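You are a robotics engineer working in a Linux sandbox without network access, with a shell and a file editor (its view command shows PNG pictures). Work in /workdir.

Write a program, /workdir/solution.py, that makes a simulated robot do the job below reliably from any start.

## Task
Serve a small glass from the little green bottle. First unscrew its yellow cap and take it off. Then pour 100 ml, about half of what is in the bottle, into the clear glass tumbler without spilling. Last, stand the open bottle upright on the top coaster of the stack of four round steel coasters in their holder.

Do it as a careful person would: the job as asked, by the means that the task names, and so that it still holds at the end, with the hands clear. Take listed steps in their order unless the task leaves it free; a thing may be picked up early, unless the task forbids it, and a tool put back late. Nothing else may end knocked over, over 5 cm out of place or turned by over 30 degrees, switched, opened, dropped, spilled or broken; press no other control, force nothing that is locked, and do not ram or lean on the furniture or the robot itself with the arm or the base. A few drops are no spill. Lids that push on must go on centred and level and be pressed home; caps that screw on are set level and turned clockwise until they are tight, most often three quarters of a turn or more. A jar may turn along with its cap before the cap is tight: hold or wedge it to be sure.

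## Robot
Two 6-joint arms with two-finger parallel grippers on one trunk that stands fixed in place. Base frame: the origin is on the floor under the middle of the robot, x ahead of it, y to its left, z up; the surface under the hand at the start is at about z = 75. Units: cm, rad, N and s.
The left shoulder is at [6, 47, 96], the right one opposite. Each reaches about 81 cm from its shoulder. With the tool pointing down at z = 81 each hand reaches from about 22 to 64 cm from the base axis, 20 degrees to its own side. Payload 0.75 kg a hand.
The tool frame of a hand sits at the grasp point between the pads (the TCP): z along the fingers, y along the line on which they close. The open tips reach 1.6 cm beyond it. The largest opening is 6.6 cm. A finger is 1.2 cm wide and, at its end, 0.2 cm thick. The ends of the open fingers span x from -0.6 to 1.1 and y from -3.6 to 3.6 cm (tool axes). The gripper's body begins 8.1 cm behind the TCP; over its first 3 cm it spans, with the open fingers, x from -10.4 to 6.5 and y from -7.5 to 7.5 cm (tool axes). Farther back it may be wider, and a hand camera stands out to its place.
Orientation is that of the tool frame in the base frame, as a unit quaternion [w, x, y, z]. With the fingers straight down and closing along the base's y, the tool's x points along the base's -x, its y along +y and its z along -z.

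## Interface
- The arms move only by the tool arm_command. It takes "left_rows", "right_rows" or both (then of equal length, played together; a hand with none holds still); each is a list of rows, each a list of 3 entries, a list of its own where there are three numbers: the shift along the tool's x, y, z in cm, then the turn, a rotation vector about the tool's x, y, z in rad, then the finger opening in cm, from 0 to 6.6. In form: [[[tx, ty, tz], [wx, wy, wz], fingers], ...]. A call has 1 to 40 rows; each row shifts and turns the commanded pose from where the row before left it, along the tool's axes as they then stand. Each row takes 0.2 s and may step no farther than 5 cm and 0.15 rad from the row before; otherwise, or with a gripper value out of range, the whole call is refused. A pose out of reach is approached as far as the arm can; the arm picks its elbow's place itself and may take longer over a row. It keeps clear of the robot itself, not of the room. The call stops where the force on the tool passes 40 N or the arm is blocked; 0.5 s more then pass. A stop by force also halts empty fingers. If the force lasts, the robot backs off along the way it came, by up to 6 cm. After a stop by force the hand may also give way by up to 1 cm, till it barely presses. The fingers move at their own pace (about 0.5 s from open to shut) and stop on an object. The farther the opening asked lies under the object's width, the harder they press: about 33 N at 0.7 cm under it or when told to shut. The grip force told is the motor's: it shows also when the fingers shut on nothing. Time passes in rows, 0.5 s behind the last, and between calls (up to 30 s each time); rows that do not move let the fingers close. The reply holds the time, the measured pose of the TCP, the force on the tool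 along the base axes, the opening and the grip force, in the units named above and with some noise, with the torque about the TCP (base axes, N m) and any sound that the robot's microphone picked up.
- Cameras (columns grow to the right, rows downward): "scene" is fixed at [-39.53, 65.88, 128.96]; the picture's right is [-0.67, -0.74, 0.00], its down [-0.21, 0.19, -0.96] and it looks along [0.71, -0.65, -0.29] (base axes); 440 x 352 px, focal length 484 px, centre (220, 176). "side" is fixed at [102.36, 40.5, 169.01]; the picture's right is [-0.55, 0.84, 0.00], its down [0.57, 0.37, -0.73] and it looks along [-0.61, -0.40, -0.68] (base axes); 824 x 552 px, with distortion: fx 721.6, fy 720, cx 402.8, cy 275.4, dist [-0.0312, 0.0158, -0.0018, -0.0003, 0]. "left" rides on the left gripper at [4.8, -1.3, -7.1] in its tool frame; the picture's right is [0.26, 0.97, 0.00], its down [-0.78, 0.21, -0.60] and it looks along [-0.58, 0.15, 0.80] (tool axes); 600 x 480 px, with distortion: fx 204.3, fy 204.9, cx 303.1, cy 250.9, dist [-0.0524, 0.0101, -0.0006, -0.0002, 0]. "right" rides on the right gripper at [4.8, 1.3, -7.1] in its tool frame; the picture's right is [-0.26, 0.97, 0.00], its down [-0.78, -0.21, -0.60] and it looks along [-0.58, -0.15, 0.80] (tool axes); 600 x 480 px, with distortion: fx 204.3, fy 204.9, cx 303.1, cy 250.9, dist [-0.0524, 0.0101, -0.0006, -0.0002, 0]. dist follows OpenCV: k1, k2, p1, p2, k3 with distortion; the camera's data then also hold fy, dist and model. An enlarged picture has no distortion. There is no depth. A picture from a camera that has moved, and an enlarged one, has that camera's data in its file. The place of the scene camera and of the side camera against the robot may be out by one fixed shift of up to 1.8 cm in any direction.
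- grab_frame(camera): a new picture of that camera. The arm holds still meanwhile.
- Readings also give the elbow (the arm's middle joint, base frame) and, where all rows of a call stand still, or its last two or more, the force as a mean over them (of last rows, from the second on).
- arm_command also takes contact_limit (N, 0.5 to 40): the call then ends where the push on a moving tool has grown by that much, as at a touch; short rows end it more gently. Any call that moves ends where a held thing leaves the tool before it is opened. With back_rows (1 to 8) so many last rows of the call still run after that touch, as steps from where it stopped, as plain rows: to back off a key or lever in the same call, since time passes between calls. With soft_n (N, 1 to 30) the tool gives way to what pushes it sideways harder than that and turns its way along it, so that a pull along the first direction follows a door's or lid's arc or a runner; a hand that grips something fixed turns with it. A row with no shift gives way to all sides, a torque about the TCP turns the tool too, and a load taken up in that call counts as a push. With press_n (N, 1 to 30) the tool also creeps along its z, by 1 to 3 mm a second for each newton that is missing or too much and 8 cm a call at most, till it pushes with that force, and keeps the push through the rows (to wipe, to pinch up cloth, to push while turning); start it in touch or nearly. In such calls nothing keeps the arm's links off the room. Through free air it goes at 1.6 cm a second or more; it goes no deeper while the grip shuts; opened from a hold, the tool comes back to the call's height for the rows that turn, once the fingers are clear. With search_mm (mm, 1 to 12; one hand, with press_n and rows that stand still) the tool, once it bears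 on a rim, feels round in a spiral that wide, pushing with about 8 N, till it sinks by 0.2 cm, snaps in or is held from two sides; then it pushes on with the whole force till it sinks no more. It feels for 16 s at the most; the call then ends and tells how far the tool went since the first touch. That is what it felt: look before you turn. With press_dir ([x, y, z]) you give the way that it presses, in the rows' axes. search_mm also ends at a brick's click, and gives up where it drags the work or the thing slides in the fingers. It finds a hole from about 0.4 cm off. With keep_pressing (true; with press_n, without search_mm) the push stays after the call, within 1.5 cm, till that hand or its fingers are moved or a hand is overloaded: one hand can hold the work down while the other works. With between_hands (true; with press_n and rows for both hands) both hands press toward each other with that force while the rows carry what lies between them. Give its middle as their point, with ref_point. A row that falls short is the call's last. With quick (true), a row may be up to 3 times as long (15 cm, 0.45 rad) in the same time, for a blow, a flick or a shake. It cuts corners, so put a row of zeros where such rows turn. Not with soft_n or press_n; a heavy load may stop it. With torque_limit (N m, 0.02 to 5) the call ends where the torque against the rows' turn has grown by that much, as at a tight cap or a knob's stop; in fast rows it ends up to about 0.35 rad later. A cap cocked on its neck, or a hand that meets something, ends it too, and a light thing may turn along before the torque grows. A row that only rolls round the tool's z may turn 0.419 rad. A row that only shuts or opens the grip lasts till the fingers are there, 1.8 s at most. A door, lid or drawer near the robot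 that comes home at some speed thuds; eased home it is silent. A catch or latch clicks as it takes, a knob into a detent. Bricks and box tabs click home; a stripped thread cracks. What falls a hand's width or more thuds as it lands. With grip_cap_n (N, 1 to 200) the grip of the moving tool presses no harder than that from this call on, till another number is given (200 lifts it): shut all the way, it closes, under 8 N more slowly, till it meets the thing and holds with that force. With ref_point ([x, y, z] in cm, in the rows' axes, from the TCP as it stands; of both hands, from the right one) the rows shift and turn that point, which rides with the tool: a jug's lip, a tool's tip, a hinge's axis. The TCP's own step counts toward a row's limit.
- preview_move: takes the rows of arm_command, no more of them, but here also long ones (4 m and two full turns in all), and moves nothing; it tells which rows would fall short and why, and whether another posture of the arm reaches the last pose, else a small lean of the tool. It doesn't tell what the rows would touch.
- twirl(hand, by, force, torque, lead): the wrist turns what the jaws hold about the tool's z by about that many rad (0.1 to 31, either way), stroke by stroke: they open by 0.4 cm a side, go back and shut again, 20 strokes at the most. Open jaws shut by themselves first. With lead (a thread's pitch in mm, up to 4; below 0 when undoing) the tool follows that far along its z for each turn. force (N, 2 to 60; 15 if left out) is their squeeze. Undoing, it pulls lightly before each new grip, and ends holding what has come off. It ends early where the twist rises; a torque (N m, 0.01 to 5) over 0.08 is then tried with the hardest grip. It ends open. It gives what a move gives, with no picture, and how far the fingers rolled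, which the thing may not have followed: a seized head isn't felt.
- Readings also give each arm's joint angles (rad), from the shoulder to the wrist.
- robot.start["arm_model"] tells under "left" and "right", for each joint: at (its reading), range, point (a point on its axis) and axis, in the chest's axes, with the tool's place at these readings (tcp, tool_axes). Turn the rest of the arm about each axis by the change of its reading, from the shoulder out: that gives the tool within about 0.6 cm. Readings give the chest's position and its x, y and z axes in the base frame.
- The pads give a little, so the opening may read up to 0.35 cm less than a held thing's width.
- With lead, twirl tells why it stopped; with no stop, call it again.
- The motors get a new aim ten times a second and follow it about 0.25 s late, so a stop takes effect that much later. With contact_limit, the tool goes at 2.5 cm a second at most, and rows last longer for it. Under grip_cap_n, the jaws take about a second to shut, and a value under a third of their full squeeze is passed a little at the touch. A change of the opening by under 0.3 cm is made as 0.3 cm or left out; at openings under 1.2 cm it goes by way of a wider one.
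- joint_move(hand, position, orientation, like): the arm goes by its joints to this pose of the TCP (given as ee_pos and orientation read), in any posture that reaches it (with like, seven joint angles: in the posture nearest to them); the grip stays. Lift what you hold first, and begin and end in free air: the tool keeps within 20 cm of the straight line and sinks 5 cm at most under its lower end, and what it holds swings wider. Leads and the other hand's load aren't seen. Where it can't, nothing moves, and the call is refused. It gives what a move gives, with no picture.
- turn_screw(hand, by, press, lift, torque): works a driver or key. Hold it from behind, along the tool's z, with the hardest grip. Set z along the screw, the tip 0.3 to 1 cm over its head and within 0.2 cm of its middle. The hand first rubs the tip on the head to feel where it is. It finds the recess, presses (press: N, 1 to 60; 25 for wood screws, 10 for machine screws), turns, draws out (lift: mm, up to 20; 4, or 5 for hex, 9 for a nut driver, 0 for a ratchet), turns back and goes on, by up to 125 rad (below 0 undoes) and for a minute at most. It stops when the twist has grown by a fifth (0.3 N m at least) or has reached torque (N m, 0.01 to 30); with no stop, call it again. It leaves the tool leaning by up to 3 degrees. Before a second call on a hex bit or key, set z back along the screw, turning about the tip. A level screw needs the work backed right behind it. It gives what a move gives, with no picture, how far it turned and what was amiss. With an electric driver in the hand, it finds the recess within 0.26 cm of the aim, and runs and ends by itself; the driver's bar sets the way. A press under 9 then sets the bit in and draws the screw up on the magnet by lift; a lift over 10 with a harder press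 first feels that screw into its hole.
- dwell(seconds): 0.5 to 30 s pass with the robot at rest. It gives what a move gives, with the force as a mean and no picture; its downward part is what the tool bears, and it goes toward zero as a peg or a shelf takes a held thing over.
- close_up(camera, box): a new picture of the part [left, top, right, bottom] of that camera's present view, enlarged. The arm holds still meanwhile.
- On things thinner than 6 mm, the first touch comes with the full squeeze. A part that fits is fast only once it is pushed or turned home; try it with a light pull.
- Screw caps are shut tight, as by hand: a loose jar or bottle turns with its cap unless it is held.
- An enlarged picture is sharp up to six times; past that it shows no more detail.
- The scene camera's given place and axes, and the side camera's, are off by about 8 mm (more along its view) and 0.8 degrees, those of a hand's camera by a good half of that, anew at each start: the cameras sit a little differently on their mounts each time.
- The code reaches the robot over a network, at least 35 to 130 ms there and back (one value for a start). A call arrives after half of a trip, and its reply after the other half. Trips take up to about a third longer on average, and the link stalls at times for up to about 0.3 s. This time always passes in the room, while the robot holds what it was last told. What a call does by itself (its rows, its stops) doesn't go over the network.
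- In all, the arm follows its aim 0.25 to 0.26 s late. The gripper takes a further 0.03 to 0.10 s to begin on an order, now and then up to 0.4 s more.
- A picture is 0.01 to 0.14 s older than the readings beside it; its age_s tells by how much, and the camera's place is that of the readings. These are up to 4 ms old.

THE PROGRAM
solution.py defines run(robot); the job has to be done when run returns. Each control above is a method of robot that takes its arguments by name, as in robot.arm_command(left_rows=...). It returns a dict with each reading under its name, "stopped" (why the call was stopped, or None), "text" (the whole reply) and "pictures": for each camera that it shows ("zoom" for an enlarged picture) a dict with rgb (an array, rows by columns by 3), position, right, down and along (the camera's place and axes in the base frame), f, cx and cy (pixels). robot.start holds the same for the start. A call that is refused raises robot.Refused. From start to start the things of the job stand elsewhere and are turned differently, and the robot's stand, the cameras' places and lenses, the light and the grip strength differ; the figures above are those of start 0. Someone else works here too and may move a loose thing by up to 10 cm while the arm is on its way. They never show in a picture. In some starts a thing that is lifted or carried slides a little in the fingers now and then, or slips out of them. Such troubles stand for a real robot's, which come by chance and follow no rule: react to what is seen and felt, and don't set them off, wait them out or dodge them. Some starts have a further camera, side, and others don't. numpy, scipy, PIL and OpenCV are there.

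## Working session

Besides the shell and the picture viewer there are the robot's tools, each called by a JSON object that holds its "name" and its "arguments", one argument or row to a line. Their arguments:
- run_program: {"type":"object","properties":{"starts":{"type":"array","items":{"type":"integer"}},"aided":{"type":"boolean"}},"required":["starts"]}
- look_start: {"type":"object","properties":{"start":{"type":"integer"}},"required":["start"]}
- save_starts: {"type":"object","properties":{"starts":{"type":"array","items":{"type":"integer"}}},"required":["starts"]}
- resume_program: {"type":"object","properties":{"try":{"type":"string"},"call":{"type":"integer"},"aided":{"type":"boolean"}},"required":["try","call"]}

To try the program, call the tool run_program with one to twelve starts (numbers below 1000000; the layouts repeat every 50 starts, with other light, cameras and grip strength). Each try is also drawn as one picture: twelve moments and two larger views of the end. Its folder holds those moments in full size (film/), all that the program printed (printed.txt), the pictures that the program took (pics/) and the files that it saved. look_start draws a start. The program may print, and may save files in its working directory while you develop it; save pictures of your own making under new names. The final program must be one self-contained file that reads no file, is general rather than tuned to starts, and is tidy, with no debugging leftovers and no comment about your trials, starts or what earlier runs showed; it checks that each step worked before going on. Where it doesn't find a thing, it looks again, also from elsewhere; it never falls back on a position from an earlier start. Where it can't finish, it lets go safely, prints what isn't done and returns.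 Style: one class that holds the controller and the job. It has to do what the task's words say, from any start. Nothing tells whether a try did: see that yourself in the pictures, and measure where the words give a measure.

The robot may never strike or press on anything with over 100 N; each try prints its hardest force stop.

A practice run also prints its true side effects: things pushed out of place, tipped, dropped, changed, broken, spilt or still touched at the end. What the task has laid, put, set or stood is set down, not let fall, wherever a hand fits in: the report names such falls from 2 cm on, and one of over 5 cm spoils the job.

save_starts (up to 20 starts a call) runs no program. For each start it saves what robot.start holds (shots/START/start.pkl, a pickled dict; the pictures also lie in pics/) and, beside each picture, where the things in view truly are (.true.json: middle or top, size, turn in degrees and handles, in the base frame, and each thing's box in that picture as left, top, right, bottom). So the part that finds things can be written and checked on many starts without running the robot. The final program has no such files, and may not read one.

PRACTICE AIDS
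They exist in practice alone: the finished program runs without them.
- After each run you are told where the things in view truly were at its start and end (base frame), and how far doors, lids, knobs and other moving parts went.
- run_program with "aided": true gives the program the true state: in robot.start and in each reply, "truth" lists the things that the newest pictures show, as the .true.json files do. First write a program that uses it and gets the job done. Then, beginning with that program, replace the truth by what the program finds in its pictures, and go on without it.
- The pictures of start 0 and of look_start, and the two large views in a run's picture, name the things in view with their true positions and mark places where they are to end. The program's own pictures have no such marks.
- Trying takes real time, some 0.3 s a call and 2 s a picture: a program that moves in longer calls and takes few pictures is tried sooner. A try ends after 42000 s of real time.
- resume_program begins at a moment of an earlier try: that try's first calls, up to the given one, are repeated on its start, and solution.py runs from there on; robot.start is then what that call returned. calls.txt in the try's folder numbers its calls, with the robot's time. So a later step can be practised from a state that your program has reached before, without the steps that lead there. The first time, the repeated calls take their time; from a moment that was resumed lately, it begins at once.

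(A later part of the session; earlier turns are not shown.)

{"name": "run_program", "arguments": {
  "starts": [35,36,37,38,39]
}}

```text
start 35: the program ran to its end; ended at 238 s after 236 calls; force stops 0; side effects: none; picture: runs/032_start35/film.png
truly, at the start (base frame, cm): smoothie bottle middle [35.3, -8.2, 82.4], turned 35.0 degrees; tumbler middle [55.8, 2.4, 79.6], turned -87.0 degrees; steel coaster middle [46.0, 14.0, 77.7], turned -90.0 degrees; lid middle [35.3, -8.2, 89.4], turned 35.0 degrees; paper tissue middle [27.3, 37.5, 87.3], its own corners [[26.3, 39.9, 81.0], [28.1, 34.9, 81.0], [28.4, 34.6, 93.5], [26.4, 40.6, 93.5]], 5% lying open; steel coaster middle [46.0, 14.0, 77.0], turned -90.0 degrees; steel coaster middle [46.0, 14.0, 76.3], turned -90.0 degrees; steel coaster middle [46.0, 14.0, 75.6], turned -90.0 degrees; coaster holder middle [46.0, 14.0, 76.8], turned -90.0 degrees; tissue box middle [27.2, 37.5, 81.4], turned -70.0 degrees
truly, at the end (base frame, cm): smoothie bottle middle [46.4, 14.1, 85.5], turned 74.0 degrees; tumbler middle [55.8, 2.4, 79.6], turned -87.0 degrees; steel coaster middle [46.0, 13.9, 77.7], turned -90.0 degrees; lid middle [39.3, -6.8, 75.7], turned 179.0 degrees; paper tissue middle [27.3, 37.5, 87.3], its own corners [[26.3, 39.9, 81.0], [28.1, 34.9, 81.0], [28.4, 34.6, 93.5], [26.4, 40.6, 93.5]], 5% lying open; steel coaster middle [46.0, 14.0, 77.0], turned -90.0 degrees; steel coaster middle [46.0, 14.0, 76.3], turned -90.0 degrees; steel coaster middle [46.0, 14.0, 75.6], turned -90.0 degrees; coaster holder middle [46.0, 14.0, 76.8], turned -90.0 degrees; tissue box middle [27.2, 37.5, 81.4], turned -70.0 degrees; marble paperweight middle [63.5, 24.2, 78.6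], turned -80.0 degrees; potted ivy middle [37.0, 58.2, 84.1], turned -90.0 degrees
truly, parts that move: near keyboard ctrl key slides from 0 (shut) to 4 (open) mm: -0 at the start, -0 to -0 on the way, -0 at the end; near keyboard shift key slides from 0 (shut) to 4 (open) mm: -0 at the start, -0 to -0 on the way, -0 at the end; near keyboard caps key slides from 0 (shut) to 4 (open) mm: -0 at the start, -0 to -0 on the way, -0 at the end; near keyboard tab key slides from 0 (shut) to 4 (open) mm: -0 at the start, -0 to -0 on the way, -0 at the end; near keyboard accent key slides from 0 (shut) to 4 (open) mm: -0 at the start, -0 to -0 on the way, -0 at the end; near keyboard fn key slides from 0 (shut) to 4 (open) mm: -0 at the start, -0 to -0 on the way, -0 at the end; near keyboard alt key slides from 0 (shut) to 4 (open) mm: -0 at the start, -0 to -0 on the way, -0 at the end; near keyboard z key slides from 0 (shut) to 4 (open) mm: -0 at the start, -0 to -0 on the way, -0 at the end
About 101 ml are in the tumbler.
Done: unscrewing the cap
Done: pouring 100 ml
Done: standing the bottle on the coasters

start 36: the program ran to its end; ended at 263 s after 250 calls; force stops 0; side effects: none; picture: runs/032_start36/film.png
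truly, at the start (base frame, cm): smoothie bottle middle [39.6, -3.7, 82.4], turned 7.0 degrees; tumbler middle [48.8, -4.4, 79.6], turned 88.0 degrees; steel coaster middle [46.0, 14.0, 77.7], turned -90.0 degrees; lid middle [39.6, -3.7, 89.4], turned 7.0 degrees; steel coaster middle [46.0, 14.0, 77.0], turned -90.0 degrees; steel coaster middle [46.0, 14.0, 76.3], turned -90.0 degrees; steel coaster middle [46.0, 14.0, 75.6], turned -90.0 degrees; coaster holder middle [46.0, 14.0, 76.8], turned -90.0 degrees; paper tissue middle [27.3, 37.5, 87.3], its own corners [[26.3, 39.9, 81.0], [28.1, 34.9, 81.0], [28.5, 34.6, 93.5], [26.4, 40.6, 93.5]], 5% lying open; tissue box middle [27.2, 37.5, 81.4], turned -70.0 degrees; marble paperweight middle [63.5, 22.8, 78.6], turned -80.0 degrees
truly, at the end (base frame, cm): smoothie bottle middle [46.4, 14.0, 85.5], turned 23.0 degrees; tumbler middle [48.8, -4.4, 79.6], turned 88.0 degrees; steel coaster middle [46.1, 13.9, 77.7], turned -90.0 degrees; lid middle [37.3, -5.5, 75.7], turned -96.0 degrees; steel coaster middle [46.1, 13.9, 77.0], turned -90.0 degrees; paper tissue middle [27.3, 37.5, 87.3], its own corners [[26.3, 39.9, 81.0], [28.1, 34.9, 81.0], [28.5, 34.6, 93.5], [26.4, 40.6, 93.5]], 5% lying open; steel coaster middle [46.1, 14.0, 76.3], turned -90.0 degrees; steel coaster middle [46.0, 14.0, 75.6], turned -90.0 degrees; coaster holder middle [46.0, 14.0, 76.8], turned -90.0 degrees; tissue box middle [27.2, 37.5, 81.4], turned -70.0 degrees; marble paperweight middle [63.5, 22.8, 78.6], turned -80.0 degrees; potted ivy middle [37.0, 58.2, 84.1], turned -90.0 degrees; near keyboard ctrl key middle [76.3, 2.1, 76.9], slid to -0.0 (shut 0.0, open 0.4)
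truly, parts that move: desk lamp arm turns from 0 (shut) to 60 (open) degrees: -0 at the start, -0 to -0 on the way, -0 at the end; wooden lamp tag turns from -8 (shut) to 68 (open) degrees: -0 at the start, -0 to -0 on the way, -0 at the end; near keyboard ctrl key slides from 0 (shut) to 4 (open) mm: -0 at the start, -0 to -0 on the way, -0 at the end; near keyboard accent key slides from 0 (shut) to 4 (open) mm: -0 at the start, -0 to -0 on the way, -0 at the end; near keyboard tab key slides from 0 (shut) to 4 (open) mm: -0 at the start, -0 to -0 on the way, -0 at the end; near keyboard caps key slides from 0 (shut) to 4 (open) mm: -0 at the start, -0 to -0 on the way, -0 at the end; near keyboard shift key slides from 0 (shut) to 4 (open) mm: -0 at the start, -0 to -0 on the way, -0 at the end; near keyboard fn key slides from 0 (shut) to 4 (open) mm: -0 at the start, -0 to -0 on the way, -0 at the end
About 98 ml are in the tumbler.
Done: unscrewing the cap
Done: pouring 100 ml
Done: standing the bottle on the coasters

start 37: the program ran to its end; ended at 293 s after 299 calls; force stops 0; side effects: none; picture: runs/032_start37/film.png
truly, at the start (base frame, cm): smoothie bottle middle [43.7, 3.8, 82.4], turned -176.0 degrees; tumbler middle [49.1, -11.7, 79.6], turned -127.0 degrees; steel coaster middle [46.0, 14.0, 77.7], turned -90.0 degrees; lid middle [43.7, 3.8, 89.4], turned -176.0 degrees; steel coaster middle [46.0, 14.0, 77.0], turned -90.0 degrees; paper tissue middle [27.3, 37.5, 87.3], its own corners [[26.3, 39.9, 81.0], [28.1, 34.9, 81.0], [28.5, 34.6, 93.5], [26.4, 40.6, 93.5]], 5% lying open; steel coaster middle [46.0, 14.0, 76.3], turned -90.0 degrees; steel coaster middle [46.0, 14.0, 75.6], turned -90.0 degrees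; coaster holder middle [46.0, 14.0, 76.8], turned -90.0 degrees; tissue box middle [27.2, 37.5, 81.4], turned -70.0 degrees; marble paperweight middle [69.5, 16.0, 78.6], turned -80.0 degrees
truly, at the end (base frame, cm): smoothie bottle middle [46.3, 13.9, 85.5], turned -134.0 degrees; tumbler middle [49.1, -11.7, 79.6], turned -127.0 degrees; steel coaster middle [46.1, 14.0, 77.7], turned -90.0 degrees; lid middle [37.9, 6.6, 75.7], turned 24.0 degrees; steel coaster middle [46.1, 14.0, 77.0], turned -90.0 degrees; steel coaster middle [46.1, 14.0, 76.3], turned -90.0 degrees; steel coaster middle [46.0, 14.0, 75.6], turned -90.0 degrees; paper tissue middle [27.3, 37.5, 87.3], its own corners [[26.3, 39.9, 81.0], [28.1, 34.9, 81.0], [28.5, 34.6, 93.5], [26.4, 40.6, 93.5]], 5% lying open; coaster holder middle [46.0, 14.0, 76.8], turned -90.0 degrees; tissue box middle [27.2, 37.5, 81.4], turned -70.0 degrees; marble paperweight middle [69.5, 16.0, 78.6], turned -80.0 degrees; potted ivy middle [37.0, 58.2, 84.1], turned -90.0 degrees
truly, parts that move: near keyboard accent key slides from 0 (shut) to 4 (open) mm: -0 at the start, -0 to -0 on the way, -0 at the end; near keyboard ctrl key slides from 0 (shut) to 4 (open) mm: -0 at the start, -0 to -0 on the way, -0 at the end; near keyboard escape key slides from 0 (shut) to 4 (open) mm: -0 at the start, -0 to -0 on the way, -0 at the end; near keyboard tab key slides from 0 (shut) to 4 (open) mm: -0 at the start, -0 to -0 on the way, -0 at the end; near keyboard caps key slides from 0 (shut) to 4 (open) mm: -0 at the start, -0 to -0 on the way, -0 at the end; near keyboard shift key slides from 0 (shut) to 4 (open) mm: -0 at the start, -0 to -0 on the way, -0 at the end; desk lamp arm turns from 0 (shut)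 to 60 (open) degrees: -0 at the start, -0 to -0 on the way, -0 at the end; wooden lamp tag turns from -8 (shut) to 68 (open) degrees: -0 at the start, -0 to -0 on the way, -0 at the end
About 97 ml are in the tumbler.
Done: unscrewing the cap
Done: pouring 100 ml
Done: standing the bottle on the coasters

start 38: the program ran to its end; ended at 263 s after 242 calls; force stops 0; side effects: none; picture: runs/032_start38/film.png
truly, at the start (base frame, cm): smoothie bottle middle [38.8, -6.2, 82.4], turned -168.0 degrees; tumbler middle [50.8, -6.2, 79.6], turned -92.0 degrees; steel coaster middle [46.0, 19.0, 77.7], turned -90.0 degrees; lid middle [38.8, -6.2, 89.4], turned -168.0 degrees; steel coaster middle [46.0, 19.0, 77.0], turned -90.0 degrees; steel coaster middle [46.0, 19.0, 76.3], turned -90.0 degrees; steel coaster middle [46.0, 19.0, 75.6], turned -90.0 degrees; coaster holder middle [46.0, 19.0, 76.8], turned -90.0 degrees; paper tissue middle [27.3, 42.5, 87.3], its own corners [[26.3, 44.9, 81.0], [28.1, 39.9, 81.0], [28.5, 39.6, 93.5], [26.4, 45.6, 93.5]], 5% lying open; tissue box middle [27.2, 42.5, 81.4], turned -70.0 degrees; marble paperweight middle [63.5, 13.3, 78.6], turned -80.0 degrees
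truly, at the end (base frame, cm): smoothie bottle middle [46.0, 18.9, 85.5], turned -128.0 degrees; tumbler middle [50.8, -6.2, 79.6], turned -92.0 degrees; steel coaster middle [46.0, 19.0, 77.7], turned -90.0 degrees; lid middle [36.8, -5.1, 75.7], turned -118.0 degrees; steel coaster middle [46.0, 19.0, 77.0], turned -90.0 degrees; steel coaster middle [46.0, 19.0, 76.3], turned -90.0 degrees; steel coaster middle [46.0, 19.0, 75.6], turned -90.0 degrees; coaster holder middle [46.0, 19.0, 76.8], turned -90.0 degrees; paper tissue middle [27.3, 42.5, 87.3], its own corners [[26.3, 44.9, 81.0], [28.1, 39.9, 81.0], [28.5, 39.6, 93.5], [26.4, 45.6, 93.5]], 5% lying open; marble paperweight middle [63.5, 13.3, 78.6], turned -80.0 degrees; tissue box middle [27.2, 42.5, 81.4], turned -70.0 degrees; near keyboard escape key middle [75.9, 2.7, 77.2], slid to -0.0 (shut 0.0, open 0.4); near keyboard accent key middle [75.9, 0.2, 77.1], slid to -0.0 (shut 0.0, open 0.4); near keyboard tab key middle [76.4, -1.7, 77.0], slid to -0.0 (shut 0.0, open 0.4); near keyboard caps key middle [76.7, -3.6, 77.0], slid to -0.0 (shut 0.0, open 0.4); near keyboard one key middle [77.8, 0.3, 77.1], slid to -0.0 (shut 0.0, open 0.4)
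truly, parts that move: near keyboard escape key slides from 0 (shut) to 4 (open) mm: -0 at the start, -0 to -0 on the way, -0 at the end; near keyboard accent key slides from 0 (shut) to 4 (open) mm: -0 at the start, -0 to -0 on the way, -0 at the end; near keyboard tab key slides from 0 (shut) to 4 (open) mm: -0 at the start, -0 to -0 on the way, -0 at the end; near keyboard caps key slides from 0 (shut) to 4 (open) mm: -0 at the start, -0 to -0 on the way, -0 at the end; near keyboard ctrl key slides from 0 (shut) to 4 (open) mm: -0 at the start, -0 to -0 on the way, -0 at the end; near keyboard shift key slides from 0 (shut) to 4 (open) mm: -0 at the start, -0 to -0 on the way, -0 at the end; near keyboard one key slides from 0 (shut) to 4 (open) mm: -0 at the start, -0 to -0 on the way, -0 at the end; near keyboard fn key slides from 0 (shut) to 4 (open) mm: -0 at the start, -0 to -0 on the way, -0 at the end
About 101 ml are in the tumbler.
Done: unscrewing the cap
Done: pouring 100 ml
Done: standing the bottle on the coasters

start 39: the program ran to its end; ended at 237 s after 222 calls; force stops 0; side effects: none; picture: runs/032_start39/film.png
truly, at the start (base frame, cm): smoothie bottle middle [39.3, -8.2, 82.4], turned 11.0 degrees; tumbler middle [53.6, -2.4, 79.6], turned -66.0 degrees; steel coaster middle [46.0, 14.0, 77.7], turned -90.0 degrees; lid middle [39.3, -8.2, 89.4], turned 11.0 degrees; steel coaster middle [46.0, 14.0, 77.0], turned -90.0 degrees; steel coaster middle [46.0, 14.0, 76.3], turned -90.0 degrees; steel coaster middle [46.0, 14.0, 75.6], turned -90.0 degrees; coaster holder middle [46.0, 14.0, 76.8], turned -90.0 degrees; paper tissue middle [27.3, 37.5, 87.3], its own corners [[26.3, 39.9, 81.0], [28.1,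 34.9, 81.0], [28.4, 34.6, 93.5], [26.4, 40.6, 93.5]], 5% lying open; tissue box middle [27.2, 37.5, 81.4], turned -70.0 degrees; marble paperweight middle [63.5, 10.1, 78.6], turned -80.0 degrees
truly, at the end (base frame, cm): smoothie bottle middle [46.2, 13.8, 85.5], turned 45.0 degrees; tumbler middle [53.6, -2.4, 79.6], turned -65.0 degrees; steel coaster middle [46.1, 14.1, 77.7], turned -90.0 degrees; lid middle [38.1, -5.9, 75.7], turned 63.0 degrees; paper tissue middle [27.3, 37.5, 87.3], its own corners [[26.3, 39.9, 81.0], [28.1, 34.9, 81.0], [28.4, 34.6, 93.5], [26.4, 40.6, 93.5]], 5% lying open; steel coaster middle [46.0, 14.1, 77.0], turned -90.0 degrees; steel coaster middle [46.0, 14.1, 76.3], turned -90.0 degrees; steel coaster middle [46.0, 14.0, 75.6], turned -90.0 degrees; coaster holder middle [46.0, 14.0, 76.8], turned -90.0 degrees; tissue box middle [27.2, 37.5, 81.4], turned -70.0 degrees; marble paperweight middle [63.5, 10.1, 78.6], turned -80.0 degrees; potted ivy middle [37.0, 58.2, 84.1], turned -90.0 degrees; near keyboard escape key middle [75.9, -0.5, 77.2], slid to -0.0 (shut 0.0, open 0.4); near keyboard accent key middle [75.9, -3.0, 77.1], slid to -0.0 (shut 0.0, open 0.4)
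truly, parts that move: near keyboard escape key slides from 0 (shut) to 4 (open) mm: -0 at the start, -0 to -0 on the way, -0 at the end; near keyboard accent key slides from 0 (shut) to 4 (open) mm: -0 at the start, -0 to -0 on the way, -0 at the end; near keyboard tab key slides from 0 (shut) to 4 (open) mm: -0 at the start, -0 to -0 on the way, -0 at the end; near keyboard caps key slides from 0 (shut) to 4 (open) mm: -0 at the start, -0 to -0 on the way, -0 at the end; near keyboard ctrl key slides from 0 (shut) to 4 (open) mm: -0 at the start, -0 to -0 on the way, -0 at the end; near keyboard shift key slides from 0 (shut) to 4 (open) mm: -0 at the start, -0 to -0 on the way, -0 at the end; near keyboard one key slides from 0 (shut) to 4 (open) mm: -0 at the start, -0 to -0 on the way, -0 at the end; near keyboard fn key slides from 0 (shut) to 4 (open) mm: -0 at the start, -0 to -0 on the way, -0 at the end
About 100 ml are in the tumbler.
Done: unscrewing the cap
Done: pouring 100 ml
Done: standing the bottle on the coasters
```

```bash
cd /workdir && cmp solution.py final_v2.py && cmp solution.py runs/032_start39/solution.py && echo same; python3 check.py 32
```

```text
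same
runs/032_start35 96 ml q0.50
runs/032_start36 97 ml q0.54
runs/032_start37 95 ml q0.58
runs/032_start38 104 ml q0.46
runs/032_start39 94 ml q0.51
```

View /workdir/v/h.png

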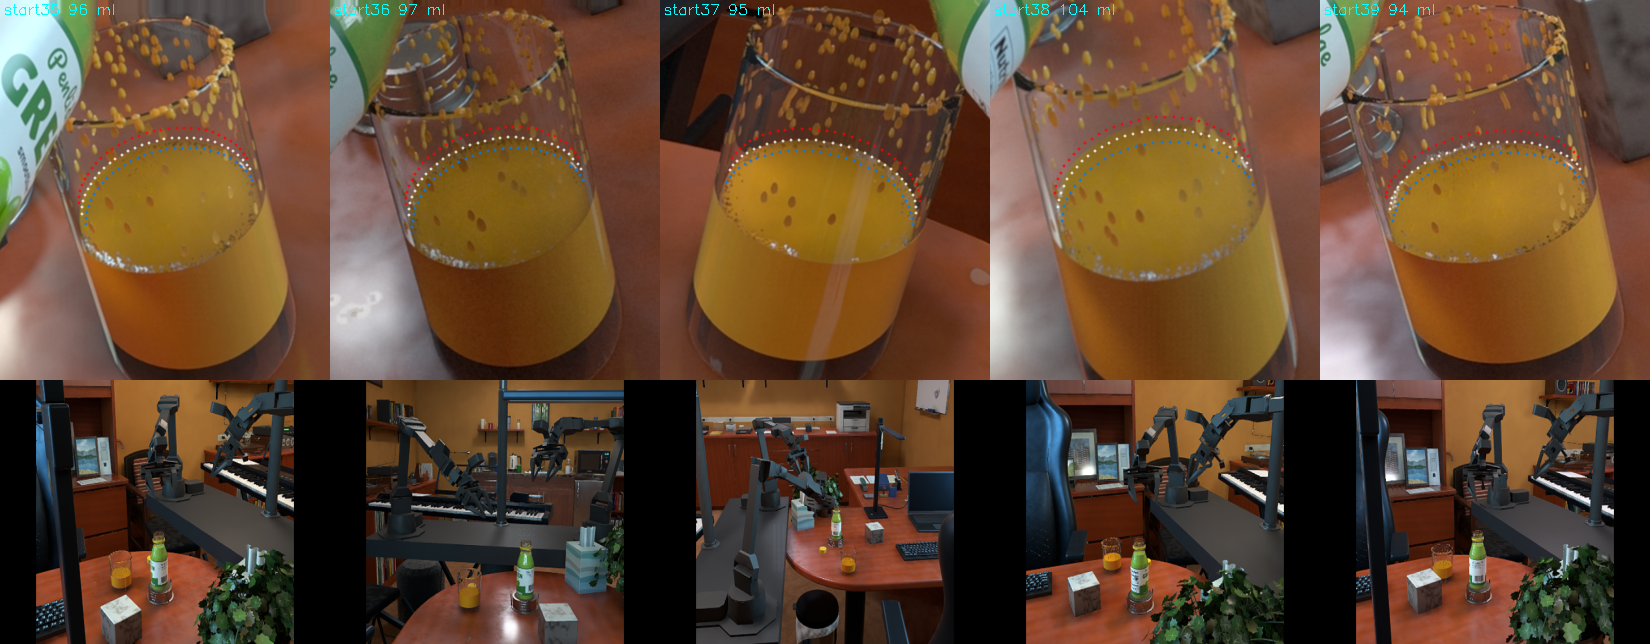

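```bash
cd /workdir && cmp solution.py final_v2.py && echo same && wc -l solution.py && python3 -m py_compile solution.py && echo compiles && grep -nE "^class |^def |^import |^from " solution.py; echo ---; grep -nE "open\(|pickle|imwrite|imread|truth|np\.load|np\.save" solution.py; echo ---; grep -nE "#" solution.py | head -60; ls -la --time-style=full-iso solution.py
```

```text
same
1115 solution.py
compiles
7:from itertools import groupby, product
8:from types import SimpleNamespace as Record
10:import cv2
11:import numpy as np
12:from scipy.spatial.transform import Rotation
78:def unit(v):
83:def at_height(point, z):
87:def mirrored(hand, point):
91:def heading(v):
95:def along(yaw):
99:def angle(a, b):
103:def rot(vector):
107:def rotvec(matrix):
111:def turn_onto(a, b):
116:def ring(axis, radius):
121:def distance(a, b):
126:def tool_frame(yaw, pitch, roll=0.0):
133:def gripping(foot, grip, yaw, back=0.0):
139:def facing(look, turn=0.0):
144:def project(pic, points):
158:def in_picture(pic, pixels, margin=2):
163:def colours(pic):
171:def sample(image, pixels):
176:def outline(shape, foot, axis, eye, spacing=0.3):
226:def edge_candidates(pic, points, normals, steps, reach):
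249:def best_match(jacobian, offsets, strengths, coarse, fine, starts):
266:def fit_shape(pic, shape, foot, axis, slack=0.7, lean=deg(5)):
289:def likely_places(pic, shape, near=None, axis=UP, count=3):
321:def find_shape(pics, shape, near=None, axis=UP):
334:def juice_volume(pic, glass):
349:def fit_mount(pic, position, axes):
370:def arm_geometry(start, hand):
384:def forward(arm, q):
392:def inverse(arm, position, axes, twist=0.0):
406:def glide(arm, waypoints, pace):
421:def in_range(arm, q, margin=0.03):
425:class Job:
1114:def run(robot):
---
---
25:FRICTION = deg([0.12, 0.85, 0.4, 0.3, 0.3, 0.3])  # how far a moving joint trails its aim, 50 cm out
26:OPEN, BOTTLE_GRIP, CAP_GRIP = 6.6, 4.0, 2.8  # openings asked of the fingers
27:CARRYING = Record(height=5.5, pitch=deg(25))  # the grip at the bottle's middle, well below its taper
28:STEADYING = Record(height=7.6, pitch=deg(12))  # the grip that leaves the helper room at the cap
29:LOOSE_HEIGHT = 7.0  # a carrying grip that has slid up to here is renewed
30:LIFTS = Record(table=1.8, cap=4.1, coasters=5.8, tumbler=12.0)  # of the bottle's foot, to pass over these
31:DRY_TILT, MOST_TILT = deg(45), deg(105)  # nothing runs out of the full bottle yet; it has run empty
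32:CAP_HEIGHT, CAP_ROLL = 15.3, 2.85  # of the helper on the cap
34:LIFT_REACH = 65.5  # farther out, the shoulder can lower the bottle but not raise it
35:STAND_X, STAND_Z = 15.5, 83.3  # the front edge of the robot's own stand
36:CLUTTER_Y, CLUTTER_Z = 32.0, 88.0  # the left of the desk is kept clear of, up to this height
37:ARMS_DIFFER = 5.5  # the two arms' readings of one place lie up to this far apart
40:# For the left hand; the right one's are mirrored.
42:# The helper's view of a thing: its elevation, and its azimuths counted from the holder's arm.
44:LEAST_QUALITY, FAINT_QUALITY = 0.38, 0.31  # of a fit; the second for a thing that is expected there
46:# In the tool frame: the outlines of the open fingers and of their cut-outs as the right camera sees
47:# them, and points on the outside of a hand.
57:# Shapes of revolution. profile: (height, radius, colour of the stretch above), circles: further
58:# edges as (height, radius, thickness).
69:FILLED = Record(profile=TUMBLER.profile, circles=TUMBLER.circles[:1], opaque=False)  # juice hides its floor
74:GLASS_RADII = (3.25, 3.65)  # inside, at the floor and at the rim
220:        if eye_z > 2.5 * eye_r:  # seen from above, many edges lie over one another: they count once
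345:    level = int(levels[12:-4].mean())  # reflections and the bottle in front can only make a level too low
379:    limits[2, 0] = 0.55  # with a straighter elbow, friction alone reads as an overload
410:        if before[4] * q[4] < 0:  # untwisted, the wrist passes through straight without flipping over
438:        # While the bottle is held: its axis in the holder's tool frame, as read and as the holder sees it.
441:        self.floor = TABLE_Z  # the table's height in the holder's readings
444:    # ---- Readings and moves
567:    # ---- Seeing
711:    # ---- Planning
804:    # ---- Handling the bottle
813:        self.sight(hand, "tumbler", within=ARMS_DIFFER)  # the bottle may hide it and be taken for it
903:    # ---- The cap
983:    # ---- Pouring and setting down
1055:    # ---- The whole job
-rw-r--r-- 1 agent agent 58500 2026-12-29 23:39:39.033175104 +0000 solution.py
```

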